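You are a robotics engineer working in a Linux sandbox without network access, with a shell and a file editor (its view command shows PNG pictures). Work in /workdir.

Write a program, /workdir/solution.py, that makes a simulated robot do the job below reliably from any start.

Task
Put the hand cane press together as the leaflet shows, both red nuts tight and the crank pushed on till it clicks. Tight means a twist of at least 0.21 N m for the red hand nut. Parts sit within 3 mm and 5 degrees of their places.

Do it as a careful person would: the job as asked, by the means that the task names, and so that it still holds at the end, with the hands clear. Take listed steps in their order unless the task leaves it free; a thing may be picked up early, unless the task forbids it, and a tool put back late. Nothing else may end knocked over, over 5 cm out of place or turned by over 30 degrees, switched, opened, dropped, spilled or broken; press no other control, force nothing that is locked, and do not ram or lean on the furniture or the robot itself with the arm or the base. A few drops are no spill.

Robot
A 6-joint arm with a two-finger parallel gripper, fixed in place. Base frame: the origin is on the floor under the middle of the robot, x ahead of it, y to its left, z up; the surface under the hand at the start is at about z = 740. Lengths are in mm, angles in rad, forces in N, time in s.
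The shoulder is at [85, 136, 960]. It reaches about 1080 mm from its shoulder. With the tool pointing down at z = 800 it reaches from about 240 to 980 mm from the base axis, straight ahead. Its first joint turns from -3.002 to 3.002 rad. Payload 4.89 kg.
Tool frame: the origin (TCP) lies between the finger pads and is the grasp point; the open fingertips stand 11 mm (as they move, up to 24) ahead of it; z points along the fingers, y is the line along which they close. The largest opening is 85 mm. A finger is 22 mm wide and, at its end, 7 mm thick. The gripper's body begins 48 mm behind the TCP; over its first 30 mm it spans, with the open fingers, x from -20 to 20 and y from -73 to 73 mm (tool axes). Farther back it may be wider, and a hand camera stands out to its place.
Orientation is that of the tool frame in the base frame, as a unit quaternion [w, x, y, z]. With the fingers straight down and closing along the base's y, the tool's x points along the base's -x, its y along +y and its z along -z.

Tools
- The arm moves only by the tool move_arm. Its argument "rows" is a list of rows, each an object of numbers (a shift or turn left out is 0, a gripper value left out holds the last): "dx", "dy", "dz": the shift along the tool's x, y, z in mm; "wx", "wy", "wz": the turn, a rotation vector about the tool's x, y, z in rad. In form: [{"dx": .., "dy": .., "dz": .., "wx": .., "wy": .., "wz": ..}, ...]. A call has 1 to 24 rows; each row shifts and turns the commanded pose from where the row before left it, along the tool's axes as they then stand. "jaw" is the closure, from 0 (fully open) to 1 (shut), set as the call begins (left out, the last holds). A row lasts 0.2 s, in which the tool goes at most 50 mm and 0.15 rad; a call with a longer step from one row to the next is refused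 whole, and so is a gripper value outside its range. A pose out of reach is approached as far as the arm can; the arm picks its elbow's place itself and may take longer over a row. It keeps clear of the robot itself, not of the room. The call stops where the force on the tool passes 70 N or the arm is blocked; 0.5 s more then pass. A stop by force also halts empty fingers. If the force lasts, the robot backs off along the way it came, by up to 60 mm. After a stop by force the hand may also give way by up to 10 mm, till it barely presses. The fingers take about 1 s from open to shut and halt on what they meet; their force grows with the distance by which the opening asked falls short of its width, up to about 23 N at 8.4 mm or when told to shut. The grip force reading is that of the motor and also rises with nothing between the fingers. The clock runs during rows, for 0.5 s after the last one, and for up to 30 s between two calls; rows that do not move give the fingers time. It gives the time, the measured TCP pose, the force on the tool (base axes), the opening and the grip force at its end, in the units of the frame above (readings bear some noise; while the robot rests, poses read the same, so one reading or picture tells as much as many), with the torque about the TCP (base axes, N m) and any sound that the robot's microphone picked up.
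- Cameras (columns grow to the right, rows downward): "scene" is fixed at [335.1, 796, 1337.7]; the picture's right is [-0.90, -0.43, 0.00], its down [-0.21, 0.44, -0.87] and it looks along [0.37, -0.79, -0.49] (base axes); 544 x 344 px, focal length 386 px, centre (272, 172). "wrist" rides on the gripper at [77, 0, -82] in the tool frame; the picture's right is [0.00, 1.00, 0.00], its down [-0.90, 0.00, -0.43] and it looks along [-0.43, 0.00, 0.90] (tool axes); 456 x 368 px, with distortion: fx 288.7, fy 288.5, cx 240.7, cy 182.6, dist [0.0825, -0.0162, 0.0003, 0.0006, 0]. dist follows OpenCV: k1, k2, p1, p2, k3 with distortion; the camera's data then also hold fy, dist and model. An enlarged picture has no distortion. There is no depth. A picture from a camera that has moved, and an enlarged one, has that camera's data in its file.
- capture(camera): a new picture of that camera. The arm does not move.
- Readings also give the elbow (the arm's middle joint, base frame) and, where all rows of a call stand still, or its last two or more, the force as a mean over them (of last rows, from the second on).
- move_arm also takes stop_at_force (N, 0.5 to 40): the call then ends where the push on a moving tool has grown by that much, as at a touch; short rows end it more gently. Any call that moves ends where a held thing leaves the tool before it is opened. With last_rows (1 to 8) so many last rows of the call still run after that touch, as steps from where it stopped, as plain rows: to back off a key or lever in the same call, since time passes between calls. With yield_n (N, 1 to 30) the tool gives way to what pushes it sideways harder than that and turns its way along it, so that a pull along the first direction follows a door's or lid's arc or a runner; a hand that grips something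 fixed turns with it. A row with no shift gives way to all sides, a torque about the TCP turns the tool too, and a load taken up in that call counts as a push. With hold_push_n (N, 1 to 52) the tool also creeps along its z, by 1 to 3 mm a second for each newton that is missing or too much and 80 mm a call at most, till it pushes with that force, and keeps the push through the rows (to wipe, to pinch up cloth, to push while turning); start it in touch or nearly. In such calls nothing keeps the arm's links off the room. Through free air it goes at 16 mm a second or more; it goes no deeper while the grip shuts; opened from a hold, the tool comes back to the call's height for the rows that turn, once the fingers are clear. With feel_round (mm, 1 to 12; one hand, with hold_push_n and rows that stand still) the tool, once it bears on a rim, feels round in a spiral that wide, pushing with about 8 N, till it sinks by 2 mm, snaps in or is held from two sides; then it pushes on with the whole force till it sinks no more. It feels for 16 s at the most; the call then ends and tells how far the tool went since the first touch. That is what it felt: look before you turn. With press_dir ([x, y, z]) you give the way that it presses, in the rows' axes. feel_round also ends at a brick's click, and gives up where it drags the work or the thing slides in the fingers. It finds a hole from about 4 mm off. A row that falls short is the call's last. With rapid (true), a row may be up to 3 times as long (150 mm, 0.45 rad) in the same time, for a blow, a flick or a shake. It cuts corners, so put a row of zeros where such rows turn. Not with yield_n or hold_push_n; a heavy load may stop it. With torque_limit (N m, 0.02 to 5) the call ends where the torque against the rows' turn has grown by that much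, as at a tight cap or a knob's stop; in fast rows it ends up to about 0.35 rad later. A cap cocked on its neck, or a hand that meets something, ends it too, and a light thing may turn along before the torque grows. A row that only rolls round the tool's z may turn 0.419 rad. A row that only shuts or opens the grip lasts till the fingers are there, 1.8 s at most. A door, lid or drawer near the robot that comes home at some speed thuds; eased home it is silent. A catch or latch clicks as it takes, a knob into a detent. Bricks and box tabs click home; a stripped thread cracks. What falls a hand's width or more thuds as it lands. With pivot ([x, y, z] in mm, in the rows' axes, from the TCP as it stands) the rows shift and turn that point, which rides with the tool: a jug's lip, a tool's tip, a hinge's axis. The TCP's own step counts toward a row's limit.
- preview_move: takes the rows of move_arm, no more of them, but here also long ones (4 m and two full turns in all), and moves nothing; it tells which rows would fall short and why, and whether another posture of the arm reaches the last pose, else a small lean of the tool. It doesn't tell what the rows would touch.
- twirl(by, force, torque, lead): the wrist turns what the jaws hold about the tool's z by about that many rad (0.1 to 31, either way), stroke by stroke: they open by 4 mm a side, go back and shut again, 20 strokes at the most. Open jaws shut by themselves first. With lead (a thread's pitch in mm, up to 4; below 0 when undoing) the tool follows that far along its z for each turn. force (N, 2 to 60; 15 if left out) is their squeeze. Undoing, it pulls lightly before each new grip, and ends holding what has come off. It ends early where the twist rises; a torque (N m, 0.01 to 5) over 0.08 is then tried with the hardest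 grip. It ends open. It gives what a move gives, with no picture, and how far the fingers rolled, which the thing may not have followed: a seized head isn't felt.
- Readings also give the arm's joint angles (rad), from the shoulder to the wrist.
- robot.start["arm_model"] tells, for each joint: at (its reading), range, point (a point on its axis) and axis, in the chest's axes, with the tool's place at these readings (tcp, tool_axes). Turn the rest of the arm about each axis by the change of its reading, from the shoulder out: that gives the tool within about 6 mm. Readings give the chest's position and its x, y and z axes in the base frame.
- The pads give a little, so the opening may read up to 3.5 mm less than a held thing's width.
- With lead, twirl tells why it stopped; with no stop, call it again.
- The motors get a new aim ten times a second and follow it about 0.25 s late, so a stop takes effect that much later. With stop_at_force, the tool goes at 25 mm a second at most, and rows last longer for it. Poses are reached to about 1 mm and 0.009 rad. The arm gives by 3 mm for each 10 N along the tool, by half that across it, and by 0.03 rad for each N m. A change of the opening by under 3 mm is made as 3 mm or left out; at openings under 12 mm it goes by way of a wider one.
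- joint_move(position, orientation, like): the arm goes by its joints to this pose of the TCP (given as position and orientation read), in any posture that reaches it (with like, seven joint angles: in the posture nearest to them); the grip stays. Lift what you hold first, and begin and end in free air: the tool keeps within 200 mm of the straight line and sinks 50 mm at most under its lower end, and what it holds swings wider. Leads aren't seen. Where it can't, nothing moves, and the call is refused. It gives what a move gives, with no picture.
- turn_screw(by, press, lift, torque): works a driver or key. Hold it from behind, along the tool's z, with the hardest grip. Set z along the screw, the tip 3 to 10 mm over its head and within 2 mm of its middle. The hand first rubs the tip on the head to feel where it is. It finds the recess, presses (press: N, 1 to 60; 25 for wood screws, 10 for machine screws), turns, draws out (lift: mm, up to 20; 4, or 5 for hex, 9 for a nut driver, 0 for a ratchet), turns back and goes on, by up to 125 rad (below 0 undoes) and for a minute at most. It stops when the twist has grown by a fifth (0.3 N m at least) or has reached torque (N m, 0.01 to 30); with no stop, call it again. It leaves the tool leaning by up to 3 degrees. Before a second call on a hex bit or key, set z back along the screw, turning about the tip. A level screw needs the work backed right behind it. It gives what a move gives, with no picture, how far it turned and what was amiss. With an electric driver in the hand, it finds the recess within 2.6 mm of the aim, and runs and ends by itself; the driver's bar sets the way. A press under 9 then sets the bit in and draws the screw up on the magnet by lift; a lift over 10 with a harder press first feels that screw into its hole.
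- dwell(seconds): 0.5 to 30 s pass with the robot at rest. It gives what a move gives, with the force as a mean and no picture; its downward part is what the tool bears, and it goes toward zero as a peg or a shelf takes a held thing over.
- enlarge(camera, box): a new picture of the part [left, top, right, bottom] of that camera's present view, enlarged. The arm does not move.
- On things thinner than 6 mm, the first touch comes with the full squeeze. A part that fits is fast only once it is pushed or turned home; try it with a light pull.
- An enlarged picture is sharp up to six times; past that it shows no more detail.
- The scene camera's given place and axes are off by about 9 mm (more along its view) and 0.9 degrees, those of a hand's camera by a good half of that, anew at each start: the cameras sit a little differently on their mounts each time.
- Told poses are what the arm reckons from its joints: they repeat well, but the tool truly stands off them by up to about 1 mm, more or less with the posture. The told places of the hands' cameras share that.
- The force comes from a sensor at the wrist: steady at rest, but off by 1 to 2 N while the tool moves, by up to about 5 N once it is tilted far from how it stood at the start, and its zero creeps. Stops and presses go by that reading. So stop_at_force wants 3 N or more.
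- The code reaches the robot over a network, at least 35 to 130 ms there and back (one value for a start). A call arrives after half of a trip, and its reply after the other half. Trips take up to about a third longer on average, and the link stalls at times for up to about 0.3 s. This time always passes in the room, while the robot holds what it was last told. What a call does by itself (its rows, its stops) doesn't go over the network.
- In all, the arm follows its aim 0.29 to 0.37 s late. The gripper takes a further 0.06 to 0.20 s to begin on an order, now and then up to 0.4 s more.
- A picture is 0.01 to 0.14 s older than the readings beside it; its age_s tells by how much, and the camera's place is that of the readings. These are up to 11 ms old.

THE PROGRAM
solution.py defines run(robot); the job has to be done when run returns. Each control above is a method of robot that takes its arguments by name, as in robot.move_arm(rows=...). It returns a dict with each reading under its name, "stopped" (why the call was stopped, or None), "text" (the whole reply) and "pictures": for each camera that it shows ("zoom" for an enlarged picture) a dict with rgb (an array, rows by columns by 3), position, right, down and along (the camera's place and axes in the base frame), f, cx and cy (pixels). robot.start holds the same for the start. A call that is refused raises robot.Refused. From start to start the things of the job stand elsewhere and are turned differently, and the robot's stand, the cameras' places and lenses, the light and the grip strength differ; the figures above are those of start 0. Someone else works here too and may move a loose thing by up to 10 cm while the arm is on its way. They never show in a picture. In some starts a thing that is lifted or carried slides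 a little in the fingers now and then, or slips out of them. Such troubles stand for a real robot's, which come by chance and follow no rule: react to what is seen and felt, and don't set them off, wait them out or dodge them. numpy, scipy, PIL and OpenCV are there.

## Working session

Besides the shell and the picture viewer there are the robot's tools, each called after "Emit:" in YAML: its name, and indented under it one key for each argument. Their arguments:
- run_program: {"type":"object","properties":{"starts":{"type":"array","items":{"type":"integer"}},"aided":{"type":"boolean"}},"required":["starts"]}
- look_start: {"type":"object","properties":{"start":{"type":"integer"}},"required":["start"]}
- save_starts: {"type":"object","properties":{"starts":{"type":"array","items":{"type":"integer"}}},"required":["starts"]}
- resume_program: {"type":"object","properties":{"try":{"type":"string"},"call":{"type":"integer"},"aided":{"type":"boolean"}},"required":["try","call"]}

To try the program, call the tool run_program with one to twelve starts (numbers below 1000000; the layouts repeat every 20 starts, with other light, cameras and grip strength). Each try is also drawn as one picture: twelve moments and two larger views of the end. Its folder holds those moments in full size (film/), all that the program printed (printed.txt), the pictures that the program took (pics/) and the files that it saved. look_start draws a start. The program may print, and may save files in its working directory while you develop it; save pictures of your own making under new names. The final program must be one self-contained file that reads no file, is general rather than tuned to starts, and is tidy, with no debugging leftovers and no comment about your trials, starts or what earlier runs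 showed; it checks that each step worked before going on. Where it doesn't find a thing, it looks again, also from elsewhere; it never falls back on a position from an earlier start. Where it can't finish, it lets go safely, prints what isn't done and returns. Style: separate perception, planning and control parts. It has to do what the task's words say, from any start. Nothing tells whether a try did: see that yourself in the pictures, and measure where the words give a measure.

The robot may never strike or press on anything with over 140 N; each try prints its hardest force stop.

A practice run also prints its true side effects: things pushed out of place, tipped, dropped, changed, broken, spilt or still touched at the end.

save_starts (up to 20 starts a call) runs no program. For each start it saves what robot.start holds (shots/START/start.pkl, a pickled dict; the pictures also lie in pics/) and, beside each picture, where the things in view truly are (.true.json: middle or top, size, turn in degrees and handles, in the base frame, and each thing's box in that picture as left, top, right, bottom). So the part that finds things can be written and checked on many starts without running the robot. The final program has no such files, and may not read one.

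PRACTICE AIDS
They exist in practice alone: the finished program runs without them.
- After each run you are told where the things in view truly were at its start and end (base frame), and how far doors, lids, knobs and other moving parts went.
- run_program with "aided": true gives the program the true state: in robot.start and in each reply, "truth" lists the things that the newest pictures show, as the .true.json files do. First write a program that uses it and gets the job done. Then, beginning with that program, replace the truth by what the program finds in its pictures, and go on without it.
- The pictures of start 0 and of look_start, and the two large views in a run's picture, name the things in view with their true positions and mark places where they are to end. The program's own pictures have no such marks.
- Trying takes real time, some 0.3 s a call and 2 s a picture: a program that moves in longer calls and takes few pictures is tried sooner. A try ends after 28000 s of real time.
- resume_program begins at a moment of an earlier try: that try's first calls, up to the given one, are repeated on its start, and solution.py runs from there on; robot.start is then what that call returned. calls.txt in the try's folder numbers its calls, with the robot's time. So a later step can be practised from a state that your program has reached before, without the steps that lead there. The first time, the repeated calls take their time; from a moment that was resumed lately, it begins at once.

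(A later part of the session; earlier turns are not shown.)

```bash
cd /workdir; cat src/00_header.py src/50_control.py src/60_scout.py
```

```text
"""Puts the hand cane press together as its leaflet shows.

The hand's camera finds the frame and every loose part by fitting models of their edges to its
pictures.  Each part in turn is gripped, measured in the fingers, slid into the frame till it bears
on its seat, and checked by eye.  The nuts are screwed down till their twist is felt, and the crank
is pushed on till it clicks.  A part that was moved, dropped or badly seated is sought and fitted anew.

The file's parts: geometry, the models, perception, planning, control, finding things, the job.
"""



# ======================================================================================
# CONTROL.  Moves, touches, the grip and the cameras.
# ======================================================================================

ROWS_PER_CALL = 24


class Trouble(Exception):
    """Something didn't go as planned; the step may be tried again."""


def row_between(start, end):
    return dict(zip(("dx", "dy", "dz", "wx", "wy", "wz"), map(float, six_of(inverse(start) @ end))))


def eased(leg, pace):
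    """Poses along a leg, a row apart, that start and end gently."""
    for count in itertools.count(1):
        steps = np.minimum(pace, 8.0 * np.minimum(np.arange(1, count + 1), np.arange(count, 0, -1)) - 4)
        if steps.sum() >= leg.length:
            return [leg.at(share) for share in np.cumsum(steps) / steps.sum()]


class Arm:
    def __init__(self, robot):
        self.robot = robot
        self.heard_click = False    # since the fingers last shut or opened
        self.note(robot.start)

    def note(self, reply):
        w, x, y, z = reply["orientation"]
        self.tool = pose(reply["position"], Rotation.from_quat([x, y, z, w]).as_matrix())
        self.opening = float(np.clip(reply["gripper_width"], 0, FULL_OPENING))
        self.force = np.array(reply["contact_force"], float)
        self.reply = reply
        sounds = " ".join(line for line in reply.get("text", "").splitlines() if line.startswith("heard"))
        self.heard_click |= "snap" in sounds or "click" in sounds
        return reply

    def rows_through(self, tools):
        return list(map(row_between, [self.tool, *tools], tools))

    def follow(self, tools, rest=0, **options):
        """Goes through the poses, a row each, and rests for some rows; tells why it stopped early."""
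        rows = self.rows_through(tools) + [{}] * rest
        for first in range(0, len(rows), ROWS_PER_CALL):
            reply = self.note(self.robot.move_arm(rows=rows[first:first + ROWS_PER_CALL], **options))
            if reply["stopped"] or "out of reach" in reply["text"]:
                return reply["stopped"] or "out of reach"
        return None

    def reaches(self, corners):
        """Whether the arm could go along these legs; it doesn't move."""
        shares = np.linspace(0, 1, 1 + ROWS_PER_CALL // len(corners))[1:]
        tools = [leg.at(share) for leg in map(Leg, (self.tool, *corners), corners) for share in shares]
        return "every row is in reach" in self.robot.preview_move(rows=self.rows_through(tools))["text"]

    def go(self, *corners, pace=40.0):
        """Moves through free air along straight legs."""
        tools = [tool for leg in map(Leg, (self.tool, *corners), corners) for tool in eased(leg, pace)]
        stopped = self.follow(tools, rest=2)
        if stopped:
            raise Trouble(f"a move was {stopped}")

    def settle(self, target, way, within=0.4):
        """Comes exactly to a pose, last moving against `way`; the joints ignore very small steps."""
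        if effort(self.tool, target) > 15:
            self.go(pose(way * 6) @ target, pace=12)
        for _ in range(4):
            distance, angle = gap(self.tool, target)
            if distance < within and angle < 0.015 * within:
                return
            self.follow([pose(way * back) @ target for back in (6, 6, 3, 0)], rest=2)

    def feel(self, target, force, gentle=(0.0, 0.0)):
        """Moves straight to a pose, slowly over its first and last mm; True if a touch stopped it."""
        leg = Leg(self.tool, target)
        length = max(leg.length, 1.0)
        marks = [*np.arange(1.5, gentle[0], 1.5), *np.arange(gentle[0] + 20, length - gentle[1], 20),
                 *(length - np.arange(0, gentle[1] + 0.1, 1.5))]
        shares = sorted(mark / length for mark in marks if 0 < mark <= length)
        return bool(self.follow([leg.at(share) for share in shares], stop_at_force=force))

    def press(self, way, force, **options):
        """Pushes along a direction with a force, for a few seconds."""
        self.follow([], rest=12, hold_push_n=force, press_dir=(way @ self.tool[:3, :3]).tolist(), **options)

    def feel_round(self, way, radius):
        self.press(way, 10, feel_round=radius)

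    def twirl(self, torque, pitch):
        """Screws down what is between the fingers; gives their turn and the twist that ended it."""
        reply = self.note(self.robot.twirl(by=31, force=15, torque=torque, lead=pitch))
        why = reply["stopped"] or ""
        slipped = re.search(r"at about ([\d.]+) N m", why)
        return reply["fingers rolled"], torque if "rose to the torque" in why else float(slipped[1]) if slipped else 0.0

    def rest(self):
        self.note(self.robot.dwell(seconds=1.5))

    def set_opening(self, opening):
        if opening < FULL_OPENING or self.opening < FULL_OPENING - 2:
            self.follow([], rest=1, jaw=float(np.clip(1 - opening / FULL_OPENING, 0, 1)))
        self.heard_click = False

    def holds(self, width):
        """Whether the shut fingers are on something of this width."""
        return max(1.8, width - 3.5) < self.opening < width + 4


class Eyes:
    def __init__(self, robot, arm):
        self.robot, self.arm = robot, arm
        self.lens = robot.start["pictures"]["wrist"]
        self.mount = Mount(inverse(arm.tool) @ camera_of(self.lens))

    def scene(self):
        return Picture(self.robot.capture(camera="scene")["pictures"]["scene"])

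    def close_up(self, points):
        """An enlarged picture of the hand's camera that takes in these points."""
        local = carry(inverse(self.arm.tool @ self.mount.seat @ self.mount.error), points)
        flat = local[:, :2] / np.maximum(local[:, 2:], 20.0)
        size = np.array(self.lens["rgb"].shape[1::-1])
        flat *= 1 + self.lens["dist"][0] * np.minimum(1, np.sum(flat ** 2, 1, keepdims=True))
        pixels = np.clip(flat * self.lens["f"] + (self.lens["cx"], self.lens["cy"]), 0, size)
        half = size / 2 * np.clip(np.max(np.ptp(pixels, axis=0) / size), 1 / 6, 1)
        centre = np.clip((pixels.min(0) + pixels.max(0)) / 2, half, size - half)
        box = [int(round(edge)) for edge in (*(centre - half), *(centre + half))]
        data = self.robot.enlarge(camera="wrist", box=box)["pictures"]["zoom"]
        return Picture(data, self.mount, self.arm.opening)


# ======================================================================================
# FINDING THINGS.  What is known about the table, and where to look to know more.
# ======================================================================================

TALLEST = 290.0                 # nothing on the table is taken to be higher, till it has been looked over
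WORK_AREA = (380.0, 560.0)      # how far from the press parts are looked for, in its x and y
FRAME_PATCH = 29000.0           # mm^2 of green, as the fixed camera sees the frame


def log(*words):
    pass


def square(centre, half):
    return np.array([(centre[0] + a * half, centre[1] + b * half, centre[2]) for a in SIDES for b in SIDES])


def surroundings(body, margin):
    corners = carry(body.pose, body.shape.corners)
    return np.vstack([corners + margin * way for way in (X, -X, Y, -Y)])


def within_reach(place):
    """Whether a place lies ahead of the robot, and near enough to be worked at."""
    return place[0] > 250 and np.linalg.norm(place - SHOULDER) < 1100


class Bench:
    """What is known about the table."""

    def __init__(self):
        self.frame = None
        self.fixtures = []      # the leaflet, the cradle and the stand
        self.loose = []
        self.fitted = []
        self.spots = []         # where a part may be put down
        self.shunned = []       # poses that the hand has failed to get to in the present step
        self.wood = WOOD
        self.floor = TABLE_Z + TALLEST

    def bodies(self, but=None):
        return [body for body in (self.frame, *self.fixtures, *self.fitted, *self.loose) if body and body is not but]

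    def screens(self, but=None):
        return [body for body in self.bodies(but) if isinstance(body, Part)]

    def room(self, but=None):
        return Room(self.bodies(but), self.floor, tuple(self.shunned))

    def has_room_for(self, part):
        return self.lacking(part.kind) or any(part.support > other.support for other in self.loose_of(part.kind))

    def add(self, part):
        """Notes a loose part; of too many of a kind, the least likely is dropped."""
        self.loose.append(part)
        if part.kind.seat and part.upright and abs(part.pose[2, 3] - TABLE_Z - part.kind.rests[0][2, 3]) < 3:
            self.fixtures.append(Body(part.kind.seat, part.pose))
        if self.lacking(part.kind) < 0:
            self.loose.remove(min(self.loose_of(part.kind), key=lambda other: other.support))

    def loose_of(self, kind):
        return [part for part in self.loose if part.kind is kind]

    def lacking(self, kind):
        return sum(step.kind is kind for step in STEPS) - sum(part.kind is kind for part in self.loose + self.fitted)

    def missing(self):
        return [kind for kind in KINDS if self.lacking(kind)]

    def accounts_for(self, patch):
        """Whether a patch of colour is on something known, or too far off to matter."""
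        point, eye = patch.place(0), patch.picture.camera[:3, 3]
        if (np.abs(carry(inverse(self.frame.pose), point)[:2]) > WORK_AREA).any():
            return True
        rays = np.vstack([point, square(point, 7)])
        return any(body.hides(rays, eye).any() for body in (*self.screens(), *patch.picture.screens))


class Pilot:
    """Takes the hand about the table, clear of all that is known."""

    def __init__(self, robot):
        self.arm = Arm(robot)
        self.eyes = Eyes(robot, self.arm)
        self.bench = Bench()

    def way_to(self, tool, load=None):
        routes = self.bench.room().routes(self.arm.tool, tool, self.arm.opening, load)
        return next(filter(self.arm.reaches, routes), None)

    def travel(self, tool, load=None):
        corners = self.way_to(tool, load)
        if corners is None:
            self.bench.shunned.append(tool)
            raise Trouble("there is no safe way for the hand")
        self.arm.go(*corners)

    def rise(self, by):
        self.arm.go(raised(self.arm.tool, self.arm.tool[2, 3] + by), pace=15)

    def look(self, points, distance, side=None, slant=0.0):
        """Brings the hand's camera to where it sees the points and takes their picture."""
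        target, room = (points.min(0) + points.max(0)) / 2, self.bench.room()
        for screens, further in itertools.product((self.bench.screens(), ()), (0, 50, 100, 200)):
            for tool in viewpoints(room, self.eyes.mount.seat, self.arm.tool, target, distance + further,
                                   side, slant, screens):
                if corners := self.way_to(tool):
                    self.arm.go(*corners)
                    self.arm.set_opening(FULL_OPENING)
                    return self.eyes.close_up(points)
        raise Trouble("the camera can't be brought to look there")

    def views(self, shots):
        """The pictures of those shots, given as the arguments of `look`, that can be taken."""
        for shot in shots:
            with suppress(Trouble):
                yield self.look(*shot)


class Scout:
    """Finds the press, the leaflet and the parts, and keeps track of them."""

    def __init__(self, pilot):
        self.pilot, self.bench = pilot, pilot.bench

    def survey(self):
        bench, mount = self.bench, self.pilot.eyes.mount
        frame, first = self.find_frame()
        views = [first, *self.look_round(frame, 380, ((1.7, 0.3), (0.5, 0.45), (-0.5, 0.45), (-1.7, 0.3)))]
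        frame = calibrate(frame, views, mount)
        bench.frame = max((frame.at(frame.pose @ twin) for twin in FRAME.twins),
                          key=lambda frame: feature_support(RAILS, frame, views))
        pictures = list(self.scan())
        bench.wood = wood_colour(pictures)
        bench.fixtures.append(Part(LEAFLET_MARGIN, self.find_leaflet(pictures).pose, LEAFLET))
        bench.floor = TABLE_Z + LOOSE_HEIGHT
        views += self.look_round(frame, 240, ((-2.1, 0.0), (-1.0, 0.1), (0.0, 0.0), (1.0, 0.1), (2.1, 0.0)))
        bench.frame = calibrate(bench.frame, views, mount)
        log("frame", bench.frame.pose[:3, 3], np.degrees(bearing_of(bench.frame.pose[:3, 0])), bench.frame.support,
            six_of(mount.error) * (1, 1, 1, 1e3, 1e3, 1e3))
        self.find_parts(pictures, KINDS)
        self.hunt()
        bench.spots = free_spots(bench.frame.pose, [bench.frame, *bench.loose])
        bench.floor = TABLE_Z

    def find_frame(self):
        """Looks where the fixed camera shows green of the frame's size on wood, and failing that all over."""
        greens = sorted((patch for patch in patches(self.pilot.eyes.scene(), "green") if patch.area > 5000),
                        key=lambda patch: abs(np.log(patch.area / FRAME_PATCH)) - patch.on_wood)
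        places = [place for place in (patch.place(50) for patch in greens) if within_reach(place)]
        places += [carry(spin(Z, angle), (700, 0, TABLE_Z)) for angle in (0, 0.45, -0.45)]
        for picture in self.pilot.views((square(place, 200), 450) for place in places):
            for patch in patches(picture, "green")[:2]:
                if patch.area > 5000 and within_reach(place := patch.place(50)):
                    for closer in self.pilot.views([(square(place, 140), 400)]):
                        frame = seek(FRAME, SAME, place, [closer], 90)
                        log("frame?", frame.support)
                        if frame.support > 0.27:
                            return frame, closer
        raise Trouble("the press's frame is nowhere to be seen")

    def look_round(self, frame, distance, views):
        back = bearing_of(SHOULDER - frame.middle)
        return list(self.pilot.views((surroundings(frame, 15), distance, back + side, slant) for side, slant in views))

    def scan(self, side=None):
        """Pictures of the whole work area."""
        cells = [(-140, y) for y in (-405, -135, 135, 405)] + [(140, y) for y in (405, 135, -135, -405)]
        return self.pilot.views((square(carry(self.bench.frame.pose, (x, y, 20)), 150), 480, side) for x, y in cells)

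    def find_leaflet(self, pictures):
        """Looks where the pictures show a large pale sheet, and failing that all round the press."""
        bench = self.bench
        sheets = sorted((patch for picture in pictures for patch in patches(picture, "pale", bench.wood)
                         if patch.area > 17000 and not bench.accounts_for(patch)), key=lambda patch: -patch.area)[:3]
        places = [patch.place(60) for patch in sheets]
        places += [carry(bench.frame.pose @ spin(Z, angle), (330, 0, 60)) for angle in (0, 0.8, -0.8, np.pi)]
        for place in places:
            views = list(dict.fromkeys(patch.picture for patch in sheets))
            sides = None, bearing_of(bench.frame.middle - place)
            for picture in self.pilot.views((square(place, 300), 600, side) for side in sides):
                views.append(picture)
                leaflet = seek(LEAFLET, SAME, place, views, 230, [bench.frame])
                log("leaflet", leaflet.middle, leaflet.support)
                if leaflet.support > 0.5:
                    return leaflet
        raise Trouble("the leaflet, which the arm has to keep clear of, is nowhere to be seen")

    def find_parts(self, pictures, kinds):
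        """Takes a closer look at each patch of colour that may be a part of these kinds."""
        bench = self.bench
        leads = [patch for picture in pictures for colour in dict.fromkeys(kind.colour for kind in kinds)
                 for patch in patches(picture, colour, bench.wood, bench.loose)
                 if patch.on_wood > 0.25 and kinds_for(patch, kinds)]
        tried = []
        for patch in sorted(leads, key=lambda patch: (patch.on_wood < 0.55, -patch.area)):
            place = patch.place(30)
            if ((patch.on_wood >= 0.55 or kinds_for(patch, bench.missing())) and not bench.accounts_for(patch)
                    and all(np.linalg.norm(place - old) > 15 for old in tried)):
                tried.append(place)
                part = self.examine(patch, kinds_for(patch, kinds))
                log("lead", patch.colour, round(patch.area), place, part and part.kind.name, part and part.pose[2])
                if part:
                    bench.add(part)

    def examine(self, patch, kinds):
        """The part that a patch belongs to, if any; once the work has begun it may lie in any way."""
        bench, place = self.bench, patch.place(30)
        outline = square(place, 30 + max(kind.shape.radius for kind in kinds))
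        shots = [(outline, 350)]
        if bench.spots and any(kind.falls for kind in kinds):
            shots += [(outline, 250, bearing_of(SHOULDER - place) + side, 0.25) for side in (1.3, -1.3)]
        pictures = list(self.pilot.views(shots))
        fits = recognise(patch, kinds, pictures, bench.wood, bench.screens()) if pictures else []
        return next(filter(bench.has_room_for, fits), None)

    def hunt(self, near=None):
        """Looks for the parts that are missing: near a place, round the press, and then everywhere."""
        bench = self.bench
        back = bearing_of(SHOULDER - bench.frame.middle)
        ring = [carry(bench.frame.pose @ spin(Z, angle), (150, 0, 20)) for angle in np.arange(6) * np.pi / 3]
        shots = [(square((*near[:2], TABLE_Z), 170), 450, side)
                 for side in (None, back + 2, back - 2) if near is not None]
        shots += [(square(place, 110), 380, bearing_of(place - bench.frame.middle)) for place in ring]
        pictures = itertools.chain(self.pilot.views(shots), self.scan(back + 2), self.scan(back - 2))
        while bench.missing() and (picture := next(pictures, None)):
            log("hunt", [kind.name for kind in bench.missing()])
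            self.find_parts([picture], bench.missing())

    def find_in_press(self, place, highest):
        """A lost part that has fallen into its place, or has caught on the way there; or None."""
        screens, side = self.bench.screens(), open_side(place, self.bench.frame.pose)
        outline = surroundings(place.at(shift(z=highest / 2) @ place.pose), 20 + highest / 2)
        pictures = list(self.pilot.views([(outline, 300), *((outline, 280, side + by, 0.4) for by in (0.7, -0.7))]))
        fits = [search(place.at(shift(z=up) @ place.pose), pictures, 12, 0.12, screens, PROPPED)
                for up in np.arange(0, highest, 6) if pictures]
        log("in press", [fit.support for fit in fits])
        return max((fit for fit in fits if fit.support > 0.45), key=lambda fit: fit.support, default=None)

    def check_on(self, place):
        """Whether the parts round a place lie where they were last seen; one that doesn't is looked for."""
        bench = self.bench
        picture = self.pilot.look(square(place, 125), 380)
        for part in [part for part in bench.loose if picture.shows(part) > 0.8]:
            screens = bench.screens(but=part)
            if share_unhidden(part, picture, screens) > 0.6:
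                seen = align(part, [picture], screens)
                if seen.support < 0.33:
                    log("gone", part.kind.name, seen.support)
                    bench.loose.remove(part)
                    self.hunt(part.middle)
                    return False
                part.pose = seen.pose
        return True
```

```bash
cd /workdir; cat src/40_planning.py; cat dev/final.py; cat dev/ed.py
```

```text
# ======================================================================================
# PLANNING.  Reach, clearance, routes, viewpoints and grasps.
# ======================================================================================

DOWN = np.diag([-1.0, 1.0, -1.0])
SHOULDER = np.array([60.0, 0.0, 960.0])
UPPER_ARM, FOREARM, SIDE_OFFSET, WRIST_OFFSET, HAND_LENGTH = 425.0, 392.0, 134.0, 100.0, 242.0
LINK_RADIUS = 54.0
ROLL_LIMIT = 2.95
FOLDED = 170.0          # the forearm's end can't come nearer to the shoulder
LOOSE_HEIGHT = 95.0     # the hand travels above whatever may have been put down unseen
SIGHT_LINE = unit([0.0, -0.27, 1.0])    # in the camera's axes: the middle of what the fingers leave free


class Posture:
    """How the arm stands, elbow up, with its tool at a pose."""

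    def __init__(self, tool):
        along = tool[:3, 2]
        wrist = tool[:3, 3] - HAND_LENGTH * along
        out = wrist - SHOULDER
        self.heading = bearing_of(out) - np.arcsin(min(1.0, SIDE_OFFSET / np.hypot(*out[:2])))
        self.ahead = np.array([np.cos(self.heading), np.sin(self.heading), 0.0])
        left = np.cross(Z, self.ahead)
        link = unit(np.cross(along, left))
        self.roll = np.arctan2(along @ np.cross(tool[:3, 0], link), -link @ tool[:3, 0])
        knuckle = wrist - WRIST_OFFSET * link
        span = knuckle - SIDE_OFFSET * left - SHOULDER
        self.stretch = length = float(np.linalg.norm(span))
        rise = np.arctan2(span[2], span @ self.ahead) + np.arccos(np.clip(
            (UPPER_ARM ** 2 + length ** 2 - FOREARM ** 2) / (2 * UPPER_ARM * length), -1, 1))
        elbow = SHOULDER + UPPER_ARM * (np.cos(rise) * self.ahead + np.sin(rise) * Z)
        self.upper_arm = np.vstack([np.linspace(SHOULDER, elbow, 24) + SIDE_OFFSET * left,
                                    np.linspace(elbow, elbow + SIDE_OFFSET * left, 5)])
        self.links = np.vstack([np.linspace(elbow, SHOULDER + span, 9), knuckle, wrist])
        self.slack = min(UPPER_ARM + FOREARM - 6 - length, span @ self.ahead - FOLDED,
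                         100 * (ROLL_LIMIT - abs(self.roll)), 100 * (0.9 - abs(along @ left)))


def reachable(tool, slack=0.0):
    return Posture(tool).slack >= slack


def tool_down(position, yaw, lean=(0, 0, 0)):
    return pose(position, turn(lean) @ turn(yaw * Z) @ DOWN)


def lean_and_yaw(tool):
    lean = swing(-Z, tool[:3, 2])
    return lean, bearing_of(-turn(-lean) @ tool[:3, 0])


class Leg:
    """A straight move on which the hand turns the way that its wrist allows."""

    def __init__(self, start, end):
        (lean, yaw), (last_lean, last_yaw) = lean_and_yaw(start), lean_and_yaw(end)
        first, last = Posture(start), Posture(end)
        by_joints = wrap(last.heading - first.heading) - (last.roll - first.roll)
        self.start = np.r_[start[:3, 3], yaw, lean]
        self.change = np.r_[end[:3, 3] - start[:3, 3], by_joints + wrap(last_yaw - yaw - by_joints), last_lean - lean]
        self.length = max(np.linalg.norm(self.change[:3]),
                          300 * (abs(self.change[3]) + np.linalg.norm(self.change[4:])))

    def at(self, share):
        now = self.start + share * self.change
        return tool_down(now[:3], now[3], now[4:])

    def samples(self, spacing):
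        return [self.at(share) for share in np.linspace(0, 1, 2 + int(self.length / spacing))]


@dataclass
class Room:
    """What the arm has to keep clear of."""
    bodies: list
    floor: float = TABLE_Z
    shunned: tuple = ()     # poses that the hand has failed to get to

    def clearance(self, tool, opening, load=None, enough=30.0):
        """The least gap round the arm, its hand and the load, which is placed in the tool's axes."""
        moving = [hand_at(tool, opening), *([Body(load.shape, tool @ load.pose)] if load else [])]
        posture = Posture(tool)
        links = np.vstack([posture.upper_arm, posture.links])
        least = min(enough, posture.links[:, 2].min() - LINK_RADIUS - self.floor,
                    *(one.lowest() - self.floor for one in moving))
        for body in self.bodies:
            least = min(least, -body.depth(links).max() - LINK_RADIUS,
                        *(one.clearance(body, enough) for one in moving))
        return least

    def allows(self, tools, opening, load=None, margin=1.0):
        return (all(map(reachable, tools))
                and not any(np.less(gap(tool, other), (10, 0.15)).all() for tool in tools for other in self.shunned)
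                and all(self.clearance(tool, opening, load, margin + 1) >= margin for tool in tools))

    def passes(self, leg, opening, load, margin, ends):
        """Whether a leg keeps a margin, which dwindles towards the ends of the whole way."""
        tools = leg.samples(20)[1:]
        margins = (min(margin, *(0.2 * gap(tool, end)[0] - 1 for end in ends)) for tool in tools)
        return all(reachable(tool, -4) for tool in tools) and all(
            self.clearance(tool, opening, load, margin + 1) >= wanted for tool, wanted in zip(tools, margins))

    def routes(self, start, end, opening, load=None):
        """The corners of safe ways between two poses, the plainest first."""
        yield from self.ways_over(start, end, opening, load)
        if load:
            first, last = (self.in_the_open(tool, opening, load) for tool in (start, end))
            yield from ([first, *corners, end] for corners in self.ways_over(first, last, opening, load))

    def in_the_open(self, tool, opening, load):
        """The nearest pose beside this one from which the way up is free."""
        tightest = min(3.0, self.clearance(tool, opening, load)) - 2
        for distance, angle in ((0, 0), *itertools.product((25, 50, 80), np.arange(8) * np.pi / 4)):
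            aside = pose(distance * turn(angle * Z) @ X) @ tool
            upward = Leg(aside, raised(aside, aside[2, 3] + 180))
            if (self.passes(upward, opening, load, 8 if distance else tightest, [tool])
                    and self.passes(Leg(tool, aside), opening, load, tightest, [tool])):
                return aside
        return tool

    def ways_over(self, start, end, opening, load):
        """The corners of safe ways that go up, across and down, the lowest first."""
        aloft = Room(self.bodies, max(self.floor, TABLE_Z + LOOSE_HEIGHT))
        tightest = min(3.0, *(self.clearance(tool, opening, load) for tool in (start, end))) - 2
        top = max(start[2, 3], end[2, 3])
        for height in (TABLE_Z, *np.arange(top, max(top + 100, TABLE_Z + 500), 45)):
            first, last = (raised(tool, height) if tool[2, 3] < height else tool for tool in (start, end))
            if aloft.passes(Leg(first, last), opening, load, 25, (start, end)) and all(
                    self.passes(Leg(*ends), opening, load, tightest, ends) for ends in ((start, first), (last, end))):
                yield [corner for corner in (first, last) if corner is not start and corner is not end] + [end]


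def raised(tool, height):
    """The pose lifted to a height, and drawn in towards the shoulder as far as that needs."""
    lifted = shift(z=height - tool[2, 3]) @ tool
    for _ in range(30):
        posture = Posture(lifted)
        if posture.stretch < UPPER_ARM + FOREARM - 10:
            break
        lifted = pose(-8 * posture.ahead) @ lifted
    return lifted


def effort(start, end):
    return Leg(start, end).length


def viewpoints(room, seat, now, target, distance, side=None, slant=0.0, screens=()):
    """Tool poses from which the hand's camera has a target in plain view, the best first.

    `side` is the bearing of the camera from the target; `slant` leans the hand further that way.
    """
    outward = np.cross(unit((target - SHOULDER) * (1, 1, 0)), Z)
    choices = []
    for yaw, stretch in itertools.product(np.arange(12) * np.pi / 6, (0.0, 0.25, 0.5, 0.75)):
        backward = np.array([np.sin(yaw), -np.cos(yaw), 0.0])
        tool = tool_down((0, 0, 0), yaw, stretch * outward + slant * backward)
        camera = tool @ seat
        tool = pose(target - carry(camera, distance * SIGHT_LINE)) @ tool
        if reachable(tool, 15):
            off_side = 0.0 if side is None else abs(wrap(yaw + np.pi - side))
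            choices.append((effort(now, tool) + 1500 * stretch + 2500 * off_side, tool))
    for _, tool in sorted(choices, key=lambda choice: choice[0]):
        eye = (tool @ seat)[:3, 3]
        blocked = any(body.hides(target[None], eye)[0] and body.depth(target[None])[0] < -5 for body in screens)
        if not blocked and room.clearance(tool, FULL_OPENING) >= 25:
            yield tool


def open_side(part, press):
    """The bearing from which a part in the press shows best: its own side, or else the nearer open one."""
    offset = (part.middle - press[:3, 3]) * (1, 1, 0)
    return bearing_of(offset if np.linalg.norm(offset) > 20 else press[:3, 0] * np.sign(
        (SHOULDER - part.middle) @ press[:3, 0]))


APPROACH = 60.0     # the hand stops this far short of a grasp, to look
LIFT = 35.0
TIP_GAP = 2.0       # what the fingertips keep off the table
RELEASE = 6.0       # how much wider than the part the fingers open to let go
STEEPEST = 1.2      # how far the hand may lean where it puts a part down
TILTS = np.radians([0, *(side * tilt for tilt in (5, 10, 16, 23, 30, 38, 46, 55) for side in SIDES)])


@dataclass
class Grasp:
    hold: Hold
    grip: np.ndarray    # the tool in the part's axes, once it is held
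    cost: float

    def tool_at(self, place):
        return place @ spin(Y, self.hold.rock) @ self.grip

    def way_out(self, place):
        return place[:3, :3] @ turn(self.hold.rock * Y) @ place[2, :3]


def backed_off(tool, distance):
    return tool @ shift(z=-distance)


def grasps_of(part):
    """All ways to take a part as it lies, the plainest first."""
    down = -part.pose[2, :3]
    grasps = []
    holds = part.kind.holds + (() if part.upright else part.kind.spare_holds)
    twins = [SAME] if part.kind.folds else part.kind.twins[:6]
    for hold, tilt, side, twin in itertools.product(holds, TILTS, SIDES, twins):
        closing = side * turn(hold.roll * Y) @ twin[:3, hold.closing]
        if abs(closing @ down) < 0.4:
            along = turn(tilt * closing) @ unit(down - closing * (closing @ down))
            tips = hold.centre + along * (hold.depth - min(2.0, 8 * abs(np.sin(tilt))))
            tips -= down * max(0.0, TABLE_Z + TIP_GAP + 11 * abs(np.sin(tilt)) - carry(part.pose, tips)[2])
            grip = pose(tips - along * tip_reach(hold.width), np.stack([np.cross(closing, along), closing, along], 1))
            awkward = 4 * abs(hold.rock) + abs(hold.roll) + 0.005 * np.hypot(*(hold.centre - part.shape.middle)[:2])
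            grasps.append(Grasp(hold, grip, abs(tilt) + awkward + 0.3 * (hold.closing != part.kind.holds[0].closing)))
    return sorted(grasps, key=lambda grasp: grasp.cost)


def opening_for(room, part, grasp, margin=1.0):
    """How wide the fingers may come to a grasp; None if the hand can't come, shut and lift there."""
    tool, width = grasp.tool_at(part.pose), grasp.hold.width
    way_in = [backed_off(tool, distance) for distance in np.linspace(0, APPROACH, 5)]
    lifted = pose(LIFT * grasp.way_out(part.pose)) @ tool
    way_out = [tool, *(raised(lifted, lifted[2, 3] + up) for up in range(0, 151, 30))]
    if all(map(reachable, (*way_in, lifted))) and room.allows(way_out, width, margin=margin):
        way_in += [raised(way_in[-1], way_in[-1][2, 3] + up) for up in range(30, 121, 30)]
        for spare in (22, 14, 8):
            opening = min(FULL_OPENING, width + spare + 2 * abs(grasp.hold.rock) * grasp.hold.centre[2])
            if room.allows(way_in, opening, margin=max(margin, spare / 5)) and Room([part], 0).allows(way_in, opening):
                return opening
    return None


def lift_for(room, part, way):
    """How far a part can be lifted straight from its place."""
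    def leeway(distance):
        return min(part.at(pose(way * distance) @ part.pose).clearance(body, 4.0) for body in room.bodies)

    return next((distance for distance in (LIFT, 20.0) if leeway(distance) > leeway(0) - 1), 10.0)


def can_fit(room, step, goal, way, grasp, margin=0.5):
    """Whether the hand can bring a part to its place along `way`, let go and leave."""
    tools = [pose(way * distance) @ goal @ grasp.grip
             for distance in np.linspace(0, step.clear, 2 + int(step.clear / 20))]
    return (all(reachable(tool, 4 * margin) for tool in tools)
            and room.allows(tools, grasp.hold.width + RELEASE, margin=margin))


def way_of(step, press):
    """The direction in which a part would come off the press."""
    return -press[:3, 1] if step.kind is CRANK else press[:3, 2]


def goals_of(step, press):
    """The poses in which the hand may bring a part home; the crank goes on with its arm level."""
    if step.kind is CRANK:
        return [press @ step.goal @ spin(Y, side * np.pi / 2) for side in (-1, 1)]
    return [press @ step.goal @ twin for twin in step.kind.twins]


def plan_fitting(room, part, step, press):
    """The grasp and the goal by which a part goes from where it lies into the press, or None."""
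    way = way_of(step, press)
    grasps = [] if part.kind.falls and not part.upright else grasps_of(part)
    for grasp, margin in sorted(itertools.product(grasps, (4.0, 1.0)), key=lambda pair: pair[0].cost + 0.5 / pair[1]):
        start = grasp.tool_at(part.pose)
        if reachable(start) and opening_for(room, part, grasp, margin):
            for goal in sorted(goals_of(step, press), key=lambda goal: effort(start, goal @ grasp.grip)):
                if can_fit(room, step, goal, way, grasp):
                    return grasp, goal
    return None


def corner_first(place, grip):
    """Tool poses that lead the guard in aslant, set its lower corner against that wall, and then right it."""
    play, mouth = WALL_Y - GUARD_END, WALL_TOP - GUARD_SEAT[2]
    stages = (-3, 12, 0.11), (-3, -8, 0.11), (play, -8, 0.11), (play, -8, 0), (play, -14, 0), (0, -24, 0)
    ways = [[about(place @ shift(y=side * GUARD_END), shift(0, side * aside, mouth + up) @ spin(X, -side * tilt))
             @ place @ grip for aside, up, tilt in stages] for side in SIDES]
    return max(ways, key=lambda tools: min(Posture(tool).slack for tool in tools))


def takes_for(room, part, rest):
    """The plainest grasps that can take a part now and leave it lying in this way."""
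    def slant(grasp, place):
        return np.arccos(np.clip(-grasp.tool_at(place)[2, 2], -1, 1))

    grasps = [grasp for grasp in grasps_of(part)
              if slant(grasp, rest) < STEEPEST and abs(grasp.tool_at(rest)[2, 1]) < 0.4]
    grasps.sort(key=lambda grasp: grasp.cost + max(0.0, slant(grasp, rest) - slant(grasp, part.pose)))
    return list(itertools.islice((grasp for grasp in grasps if opening_for(room, part, grasp)), 12))


def moves_of(room, part, rests, spots):
    """The grasps and places by which a part can be put elsewhere on the table."""
    options = [(rest, takes) for rest in rests if (takes := takes_for(room, part, rest))]
    heading = bearing_of(part.pose[:3, 0])
    yaws = np.radians([0, 45, -45, 90, -90, 135, -135, 180])
    for spot, yaw, (rest, takes) in itertools.product(spots, yaws, options):
        staged = part.at(pose(spot) @ spin(Z, heading + yaw) @ shift(*-carry(rest, part.shape.middle)[:2]) @ rest)
        if all(staged.clearance(body) > 15 for body in room.bodies):
            grasp = next((grasp for grasp in takes if opening_for(room, staged, grasp)), None)
            if grasp:
                yield grasp, staged


def plan_detour(room, part, step, press, spots, moves):
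    """The first of so many moves about the table after which the part can be fitted, or None."""
    spots = sorted(spots, key=lambda spot: np.linalg.norm(spot - part.middle))
    if moves == 1:
        for grasp, staged in moves_of(room, part, part.kind.rests, spots):
            onward = plan_fitting(room, staged, step, press)
            if onward and onward[0].cost < 0.45 and reachable(onward[0].tool_at(staged.pose), 12):
                return grasp, staged.pose
        return None
    rests = [rest @ twin for rest in part.kind.fallen for twin in part.kind.twins]
    roomy = sorted(spots, key=lambda spot: abs(np.linalg.norm(spot - SHOULDER) - 650) / 3 - elbow_room(room, spot))
    for grasp, staged in itertools.islice(moves_of(room, part, rests, roomy[:3]), 16):
        if plan_detour(room, staged, step, press, roomy[:12], moves - 1):
            return grasp, staged.pose
    return None


def elbow_room(room, spot):
    """How far a place on the table is from the nearest thing, told up to a hand's width."""
    return min(100.0, *(-body.depth(spot[None] + 20 * Z)[0] for body in room.bodies))


def plan_swing(room, tool, held, hanging):
    """Tool poses that turn the held crank about its shaft towards hanging, as far as there is room."""
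    side = np.sign(rotvec_of(hanging.pose[:3, :3].T @ held.pose[:3, :3])[1])
    tools = (about(hanging.pose, spin(Y, -side * angle)) @ tool for angle in np.arange(0.05, 0.41, 0.05))
    return list(itertools.takewhile(
        lambda tool: room.allows([tool, backed_off(tool, 25), shift(z=30) @ backed_off(tool, 25)],
                                 held.kind.holds[0].width + 10), tools))


def free_spots(press, parts):
    """Places within reach on that stretch of the table over which the parts were laid out."""
    middles = carry(inverse(press), [part.middle for part in parts])[:, :2]
    ticks = (np.arange(low + 20, high - 10, 25.0) for low, high in zip(middles.min(0), middles.max(0)))
    spots = (carry(press, (x, y, 0)) for x, y in itertools.product(*ticks))
    return [spot for spot in spots if 400 < np.hypot(*(spot - SHOULDER)[:2]) < 940]
"""Builds /workdir/solution.py without the log calls."""
import ast, glob, re, sys
text=''.join(open(f).read() for f in sorted(glob.glob('/workdir/src/*.py')))
text=text.replace('def log(*words):\n    pass\n\n\n','')
tree=ast.parse(text); drop=set()
for n in ast.walk(tree):
    if isinstance(n,ast.Expr) and isinstance(n.value,ast.Call) and getattr(n.value.func,'id',None)=='log':
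        drop|=set(range(n.lineno,n.end_lineno+1))
text=''.join(l for i,l in enumerate(text.splitlines(True),1) if i not in drop)
text=text.replace('''        self.force = np.array(reply["contact_force"], float)
        self.reply = reply
''','')
out=sys.argv[1] if sys.argv[1:] else '/workdir/solution.py'
open(out,'w').write(text); tree=ast.parse(text)
# unused names
words=re.findall(r'[A-Za-z_]\w*',text)
from collections import Counter
c=Counter(words)
for n in ast.walk(tree):
    if isinstance(n,(ast.FunctionDef,ast.ClassDef)) and c[n.name]<2 and not n.name.startswith('__'): print('unused def',n.name)
    if isinstance(n,ast.FunctionDef):
        st={m.id for m in ast.walk(n) if isinstance(m,ast.Name) and isinstance(m.ctx,ast.Store)}|{a.arg for a in n.args.args}
        ld={m.id for m in ast.walk(n) if isinstance(m,ast.Name) and isinstance(m.ctx,ast.Load)}
        for k in st-ld-{'_','self'}: print('unused local',n.name,k)
ld={m.id for m in ast.walk(tree) if isinstance(m,ast.Name) and isinstance(m.ctx,ast.Load)}
for n in tree.body:
    if isinstance(n,ast.Assign):
        for m in ast.walk(n.targets[0]):
            if isinstance(m,ast.Name) and m.id not in ld: print('unused const',m.id)
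    if isinstance(n,(ast.Import,ast.ImportFrom)):
        for a in n.names:
            if (a.asname or a.name) not in ld: print('unused import',a.name)
at_l={m.attr for m in ast.walk(tree) if isinstance(m,ast.Attribute) and isinstance(m.ctx,ast.Load)}
for m in ast.walk(tree):
    if isinstance(m,ast.Attribute) and isinstance(m.ctx,ast.Store) and m.attr not in at_l: print('unused attr',m.attr)
print(len(text.splitlines()),'lines; longest',max(map(len,text.splitlines())))
def sub(f,a,b):
    f='/workdir/src/'+f; s=open(f).read(); assert s.count(a)==1,(f,s.count(a),a); open(f,'w').write(s.replace(a,b))
def between(f,a,b,new):
    f='/workdir/src/'+f; s=open(f).read(); assert s.count(a)==1,(f,s.count(a),a); i=s.index(a); j=s.index(b,i+1) if b else len(s); open(f,'w').write(s[:i]+new+s[j:])
```

```bash
cd /workdir; cat src/25_kinds.py; ls runs | tail -30; cat runs/034*/log.txt | head -120
```

```text
@dataclass(frozen=True)
class Hold:
    """A way to grip a part, in the part's own axes."""
    centre: tuple       # the point between the pads
    closing: int        # the axis along which they close
    width: float
    depth: float        # how far the fingertips go past the centre
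    rock: float = 0.0   # how far the shutting fingers lean the part over its lower edge
    roll: float = 0.0   # how far the closing axis is turned about the part's y, on a round part


@dataclass(frozen=True, eq=False)
class Kind:
    name: str
    shape: Shape
    colour: str
    folds: int = 2              # in how many turns about its z it looks the same; 0 for all
    rests: tuple = (SAME,)      # the ways in which it is laid out on the table
    falls: tuple = ()           # the turns in which it may also come to lie, once it has fallen
    seat: Shape = None          # what it is laid out in, in its own axes
    holds: tuple = ()
    spare_holds: tuple = ()     # further holds, for moving it about the table once it has fallen
    patch: tuple = (0, np.inf)  # the area, in mm^2, that its colour may cover in a view from above
    pivots: bool = False        # a light touch turns it in the fingers, and the camera can't tell how far

    @property
    def twins(self):
        """The turns about its z after which it is the same part."""
        count = self.folds or 12
        return [spin(Z, 2 * np.pi * i / count) for i in range(count)]

    @property
    def fallen(self):
        return tuple(shift(z=-carry(fall, self.shape.corners)[:, 2].min()) @ fall for fall in self.falls)


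ON_FACE, ON_EDGE, UPSIDE_DOWN = spin(X, np.pi / 2), spin(Y, np.pi / 2), spin(X, np.pi)

FRAME = Kind("frame", frame_shape(), "green")
LEAFLET = Kind("leaflet", leaflet_shape(), "pale", folds=1)
PAN = Kind("juice pan", pan_shape(), "pale", patch=(2500, 25000), pivots=True, holds=(
    *(Hold((side * 60.75, 0, 18), 0, 1.5, 8) for side in SIDES),
    *(Hold((0, side * 46.75, 18), 1, 1.5, 8) for side in SIDES)))
SIEVE = Kind("juice sieve", sieve_shape(), "pale", patch=(2500, 25000), pivots=True, holds=(
    *(Hold((side * 52, 0, 31), 0, 3, 5) for side in SIDES),
    *(Hold((side * 52, 0, 28), 1, 30, 6) for side in SIDES)))
LONG_ROLLER, SHORT_ROLLER = (
    Kind(f"{length}-shaft roller", roller_shape(length == "long"), "pale", folds=1, rests=(shift(z=40),),
         falls=(spin(X, 0.015),), seat=cradle_shape(), patch=(1500, 16000),
         holds=(Hold((0, 6, 0), 0, 47.8, 11), *(Hold((0, 6, 0), 0, 47.8, 7, roll=0.15 * side) for side in SIDES)))
    for length in ("long", "short"))
BRONZE = Kind("bronze bearing", bearing_shape(50, 2), "bronze", falls=(ON_FACE, ON_EDGE), patch=(60, 4000),
              holds=(Hold((0, 0, 42), 1, 23, 8), Hold((0, 0, 42), 0, 40, 8)),
              spare_holds=(Hold((0, 0, 25), 0, 40, 6), Hold((0, 0, 8), 0, 40, 6), Hold((0, 0, 25), 2, 50, 6)))
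NYLON = Kind("nylon bearing", bearing_shape(40, 1), "pale", falls=(ON_FACE, ON_EDGE, UPSIDE_DOWN), patch=(300, 3500),
             holds=(Hold((0, 0, 34), 1, 23, 5.5), Hold((0, 0, 32), 0, 40, 8)),
             spare_holds=(Hold((0, 0, 20), 0, 40, 6), Hold((0, 0, 8), 0, 40, 6), Hold((0, 0, 20), 2, 40, 6)))
GUARD = Kind("feed guard", guard_shape(), "pale", rests=(shift(z=6),), seat=stand_shape(),
             patch=(60, 14000), pivots=True,
             holds=tuple(Hold((0, y, 81), 0, 4, 5, rock) for y in (0, 20, -20)
                         for rock in (0, 0.07, -0.07, 0.14, -0.14, 0.21, -0.21, 0.28, -0.28)))
BRIDGE = Kind("top bridge", bridge_shape(), "green", patch=(1000, 12000), holds=(Hold((0, 0, 18), 0, 14, 6),))
NUT = Kind("red hand nut", nut_shape(), "red", folds=0, falls=(spin(X, 0.885), ON_FACE, UPSIDE_DOWN),
           patch=(200, 2000), holds=(Hold((0, 0, 15), 0, 31.7, 5),))
CRANK = Kind("hand crank", crank_shape(), "green", folds=1, patch=(300, 3000),
             rests=(shift(z=12), shift(z=12) @ UPSIDE_DOWN),
             holds=(Hold((CRANK_THROW, -40, 0), 0, 24, 7), Hold((28, -16.5, 0), 1, 7.7, 6),
                    *(Hold((CRANK_THROW, -40, 0), 0, 24, 4, roll=0.25 * side) for side in SIDES),
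                    Hold((CRANK_THROW, -58, 0), 2, 24, 6)))


@dataclass(frozen=True, eq=False)
class Step:
    """A step of the leaflet."""
    kind: Kind
    goal: np.ndarray    # the part's place, in the press's axes
    clear: float        # this far from its place it is clear of the press
    entry: float        # this far from its place it meets its guides
    short: float = 2.3  # sliding it in gets it at least this near to its place
    within: float = 3.0  # it is put in again if it is seen farther off than this


STEPS = (
    Step(PAN, shift(z=PLATE_TOP), 185, 5, 3.5, 2.2),
    Step(SIEVE, shift(z=PLATE_TOP + 4), 185, 22, 3.5, 2.2),
    Step(LONG_ROLLER, shift(z=LOWER_AXIS), 125, 12),
    *(Step(BRONZE, shift(0, side * CHEEK_Y, LOWER_AXIS), 112, POST_TOP - LOWER_AXIS) for side in SIDES),
    Step(SHORT_ROLLER, shift(z=UPPER_AXIS), 75, 12),
    *(Step(NYLON, shift(0, side * CHEEK_Y, UPPER_AXIS), 62, POST_TOP - UPPER_AXIS) for side in SIDES),
    Step(GUARD, shift(*GUARD_SEAT), 130, RAIL_TOP - GUARD_SEAT[2], 8),
    Step(BRIDGE, shift(z=POST_TOP), 30, STUD_TOP - POST_TOP),
    *(Step(NUT, shift(side * STUD_X, side * CHEEK_Y, BRIDGE_TOP), 22, STUD_TOP - BRIDGE_TOP, 9.5) for side in SIDES),
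    Step(CRANK, shift(0, COLLAR_Y, LOWER_AXIS) @ spin(Y, np.pi / 2), 28, COLLAR_Y - SHAFT_END_Y, 9),
)
KINDS = tuple(dict.fromkeys(step.kind for step in STEPS))


@dataclass(eq=False)
class Part(Body):
    kind: Kind = None
    support: float = 0.0    # the share of its edges that the pictures bore out

    @property
    def upright(self):
        return self.pose[2, 2] > 0.8

    def at(self, place):
        return Part(self.shape, place, self.kind, self.support)

    def near(self, other, distance, angle):
        return np.linalg.norm(self.middle - other.middle) < distance and gap(self.pose, other.pose)[1] < angle


def part_at(kind, place):
    return Part(kind.shape, place, kind)
029_start104
029_start109
029_start113
030_start200
030_start201
030_start202
030_start203
030_start204
030_start205
030_start206
030_start207
030_start208
030_start209
030_start210
030_start211
031_start212
031_start213
031_start214
031_start215
031_start216
031_start217
031_start218
031_start219
031_start220
031_start221
031_start222
031_start223
032_start205
033_start205
034_start205
349 #### error 1.50
352 grasp Hold(centre=(0, 0, 81), closing=0, width=4, depth=5, rock=-0.07, roll=0.0) 0.28 37.34
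357 seen 0.98 [-0.1 0.0 0.0 | -0.0 0.0 -0.1]
361 gripped 4.10 [-0.4 0.1 -0.6 | 0.1 -0.3 0.1] [-0.1 0.2 0.3] 33.40
362 lifted [0.2 -0.1 -2.1] (0.01 0.04 0.00)
363 load 0.79 [-0.2 0.3 -0.4 | 0.1 -0.1 0.2]
367 load 0.93 [-0.3 0.2 -0.2 | 0.1 -0.1 0.2]
367 press 0.68 [0.0 -0.0 0.0 | -0.0 0.0 0.0]
370 load 0.89 [-0.2 0.2 -0.2 | 0.1 -0.1 0.3]
370 press 0.68 [-0.1 -0.0 0.1 | -0.0 0.0 -0.0]
372 settled [-0.1 2.7 77.0 | 6.2 0.1 0.2] [-0.5 -0.2 -1.4]
378 in [0.6 -0.5 -0.2 | -0.1 -0.0 -0.1] [0.1 0.1 0.6] (-0.05 -0.08 0.02)
385 down [-0.6 0.6 -19.6 | -0.4 0.0 0.1]
386 STOP stopped in row 12: it sank and bears again, or is held from two sides; the commanded pose is now the measured one
386 felt down [-0.5 -3.6 0.2 | -0.2 1.0 0.1] clock: 715.8
position: [902.3, -368.7, 846.5]
orientation: [0.028, 0.852, 0.521, 0.024]
contact_force: [0.4, 0.6, 1.6]
mean force: [-0.23, 0.6, 5.68]
moment: [-0.05, 0.0, 0.02]
gripper_width: 4.1
grasp_force: 34.0
joint angles: [-0.564, 1.227, 0.0, 0
388 #### error -1.50
392 gone feed guard 0.20
395 hunt (feed guard)
398 fits ((guar 0.76))
398 lead pale 882 [916.6 -382.0 770.0] feed guard [-0.0 -0.0 1.0 746.6]
401 grasp Hold(centre=(0, 0, 81), closing=0, width=4, depth=5, rock=-0.07, roll=0.0) 0.28 37.34
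405 seen 0.98 [0.0 0.3 -0.2 | 0.0 0.0 -0.0]
409 gripped 4.10 [-0.3 -0.4 0.3 | 0.2 -0.2 -0.3] [-0.2 0.3 -0.4] 33.80
410 lifted [0.2 0.5 -1.8] (-0.07 0.04 0.00)
411 load 0.87 [-0.1 -0.2 -0.1 | -0.1 -0.0 -0.1]
415 load 0.93 [-0.1 -0.3 0.2 | -0.1 -0.1 -0.1]
415 press 0.65 [-0.1 -0.2 0.2 | -0.0 0.0 0.0]
418 load 0.80 [-0.1 -0.3 0.2 | -0.1 0.0 -0.0]
418 press 0.67 [0.2 0.1 -0.0 | 0.0 0.0 -0.0]
423 settled [0.2 2.2 77.2 | 6.4 -0.1 0.3] [0.3 0.0 -1.3]
429 in [0.1 -1.5 0.6 | -0.9 -0.2 0.0] [1.5 3.5 1.1] (-0.07 0.05 0.06)
436 down [0.3 0.1 -20.7 | -0.4 -0.5 -0.4]
437 STOP stopped in row 12: it sank and bears again, or is held from two sides; the commanded pose is now the measured one
437 felt down [0.0 -4.2 -0.1 | -0.4 0.3 0.3] clock: 820.2
position: [893.3, -363.7, 846.0]
orientation: [0.031, 0.854, 0.52, 0.02]
contact_force: [-0.1, 0.0, 1.2]
mean force: [-0.12, 0.53, 5.57]
moment: [-0.14, 0.04, 0.01]
gripper_width: 4.1
grasp_force: 33.5
joint angles: [-0.562, 1.175, 0.0, 
439 #### error 2.50
443 gone feed guard 0.28
446 hunt (feed guard)
449 fits ((guar 0.73))
449 lead pale 875 [907.0 -377.1 770.0] feed guard [0.0 -0.0 1.0 746.7]
452 grasp Hold(centre=(0, 0, 81), closing=0, width=4, depth=5, rock=-0.07, roll=0.0) 0.28 37.34
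456 seen 0.98 [0.3 0.4 -0.3 | 0.0 0.0 0.0]
460 gripped 4.10 [-0.3 -0.3 0.1 | 0.2 0.2 0.2] [0.1 0.2 0.7] 33.10
461 lifted [-0.1 0.3 -2.1] (-0.05 -0.01 0.00)
462 load 0.80 [-0.2 -0.1 -0.3 | -0.0 -0.1 0.3]
466 load 0.92 [-0.3 -0.2 0.2 | -0.0 -0.0 0.4]
466 press 0.70 [0.0 -0.2 -0.0 | -0.0 0.0 0.0]
469 load 0.84 [-0.3 -0.2 0.1 | -0.1 -0.0 0.5]
469 press 0.67 [-0.1 -0.1 -0.0 | -0.0 0.0 -0.0]
474 settled [0.4 -2.9 76.6 | -6.1 -0.2 -0.2] [-0.3 -0.1 -1.6]
480 in [-0.3 1.0 2.1 | 0.8 0.2 -0.1] [0.1 -1.3 -0.2] (0.08 -0.08 -0.01)
490 down [-1.6 0.6 -21.1 | 0.3 0.4 0.0]
491 STOP stopped in row 12: it sank and bears again, or is held from two sides; the commanded pose is now the measured one
491 felt down [-1.7 -3.2 0.6 | -0.1 -0.0 -0.6] clock: 930.0
position: [884.5, -360.8, 845.6]
orientation: [0.029, 0.852, 0.522, 0.019]
contact_force: [-0.2, -0.7, 0.9]
mean force: [-0.05, 0.09, 5.36]
moment: [0.06, 0.06, 0.0]
gripper_width: 4.1
grasp_force: 34.0
joint angles: [-0.564, 1.136, 0.0,
493 #### error -2.50
497 grasp Hold(centre=(0, 0, 81), closing=0, width=4, depth=5, rock=-0.07, roll=0.0) 0.28 37.34
501 seen 0.98 [-3.4 -1.1 0.1 | -0.0 0.0 0.5]
505 gripped 4.10 [-0.0 -0.4 0.4 | -0.1 0.0 0.1] [0.1 0.2 -0.1] 33.20
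506 lifted [0.4 0.0 -2.3] (-0.01 0.06 -0.01)
507 load 0.88 [-0.2 -0.1 -0.2 | -0.1 -0.0 0.3]
511 load 0.91 [-0.3 -0.2 0.1 | -0.0 -0.1 0.3]
511 press 0.70 [-0.0 0.2 0.1 | 0.0 0.0 0.1]
513 load 0.78 [-0.3 -0.2 0.1 | -0.1 -0.0 0.4]
513 press 0.67 [-0.1 -0.0 -0.1 | -0.0 0.0 0.0]
515 settled [-0.6 -2.9 77.0 | -6.5 0.3 0.0] [0.6 -0.2 -2.0]
521 in [-0.4 0.7 0.2 | -0.3 0.2 -0.1] [1.9 2.9 0.2] (0.09 0.00 0.03)
531 down [0.8 0.9 -19.7 | -0.0 -0.2 -0.0]
532 STOP stopped in row 12: it sank and bears again, or is held from two sides; the commanded pose is now the measured one
532 felt down [0.5 -3.7 0.1 | 0.3 0.8 0.1] clock: 1023.0
position: [875.9, -355.9, 845.8]
orientation: [0.025, 0.853, 0.52, 0.024]
contact_force: [0.0, -1.0, 0.2]
mean force: [0.24, 0.11, 4.96]
moment: [0.21, 0.04, 0.03]
gripper_width: 4.1
grasp_force: 33.8
joint angles: [-0.569, 1.098, 0.0, 
534 #### error 0
538 gone feed guard 0.27
541 hunt (feed guard)
544 fits ((guar 0.73))
544 lead pale 885 [889.4 -369.5 770.0] feed guard [0.0 -0.0 1.0 746.3]
547 grasp Hold(centre=(0, 0, 81), closing=0, width=4, depth=5, rock=0, roll=0.0) 0.00 26
551 seen 0.98 [0.0 0.2 -0.1 | 0.0 0.0 0.0]
555 gripped 4.10 [-0.3 0.9 0.3 | -0.1 0.3 -0.3] [1.3 -1.4 -0.3] 33.50
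556 lifted [0.6 -0.4 -2.5] (0.04 0.09 -0.01)
557 load 0.76 [0.0 1.0 -0.1 | 0.4 -0.0 -0.1]
561 load 0.91 [-0.0 0.9 0.1 | 0.4 -0.0 -0.2]
561 press 0.70 [-0.1 -0.1 0.1 | -0.0 0.0 0.0]
564 load 0.82 [-0.1 0.9 0.6 | 0.4 -0.0 -0.0]
564 press 0.66 [-0.1 0.2 -0.1 | 0.0 0.0 0.0]
566 settled [-0.4 -2.7 76.9 | -6.4 0.0 -0.3] [0.6 -0.7 -2.2]
572 in [0.4 1.5 -0.3 | 0.5 0.1 0.0] [0.8 -1.2 0.9] (0.15 0.07 0.01)
579 placed 0.94 (0.93 0.93) [1.1 1.3 0.5 | 0.1 -0.5 0.1] 1.53
```

Emit:
resume_program:
  try: "030_start200"
  call: 402
  aided: true

```text
start 200: the program ran to its end; ended at 1216 s after 205 calls; force stops 0; side effects: none; picture: runs/035_start200/film.png
truly, at the start (base frame, mm): juice pan middle [879.0, 195.0, 753.0], turned -59.0 degrees; juice sieve middle [908.0, 368.0, 758.0], turned -42.0 degrees; long-shaft roller middle [641.0, 319.0, 780.0], turned 172.0 degrees; short-shaft roller middle [726.0, 319.0, 780.0], turned 172.0 degrees; bronze bearing middle [809.0, -340.0, 765.0], turned 25.0 degrees; nylon bearing middle [644.0, -9.0, 760.0], turned 1.0 degrees; bronze bearing middle [612.0, -110.0, 765.0], turned -92.0 degrees; nylon bearing middle [653.0, -394.0, 760.0], turned 71.0 degrees; top bridge middle [658.0, -303.0, 752.0], turned 180.0 degrees; feed guard middle [1018.0, -278.0, 789.0], turned -126.0 degrees; red hand nut middle [627.0, 176.0, 750.0], turned -70.0 degrees; red hand nut middle [676.0, -205.0, 750.0], turned -8.0 degrees; hand crank middle [844.0, -194.0, 752.0], turned -145.0 degrees; roller cradle middle [683.0, 318.0, 760.0], turned -98.0 degrees
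truly, at the end (base frame, mm): juice pan middle [791.0, -6.0, 763.0], turned -90.0 degrees; juice sieve middle [791.0, -6.0, 772.0], turned -90.0 degrees; long-shaft roller middle [790.0, -10.0, 818.0], turned 180.0 degrees; short-shaft roller middle [791.0, 2.0, 867.0], turned -180.0 degrees; bronze bearing middle [790.0, -67.0, 843.0], turned -90.0 degrees; nylon bearing middle [790.0, 57.0, 888.0], turned -90.0 degrees; bronze bearing middle [790.0, 57.0, 843.0], turned -90.0 degrees; nylon bearing middle [790.0, -67.0, 888.0], turned 90.0 degrees; top bridge middle [658.0, -303.0, 752.0], turned 180.0 degrees; feed guard middle [750.0, -4.0, 843.0], turned -90.0 degrees; red hand nut middle [627.0, 176.0, 750.0], turned -70.0 degrees; red hand nut middle [676.0, -205.0, 750.0], turned -8.0 degrees; hand crank middle [844.0, -194.0, 752.0], turned -145.0 degrees; cane press leaflet middle [1089.0, 49.0, 873.0], turned -92.0 degrees; roller cradle middle [683.0, 318.0, 760.0], turned -98.0 degrees
```

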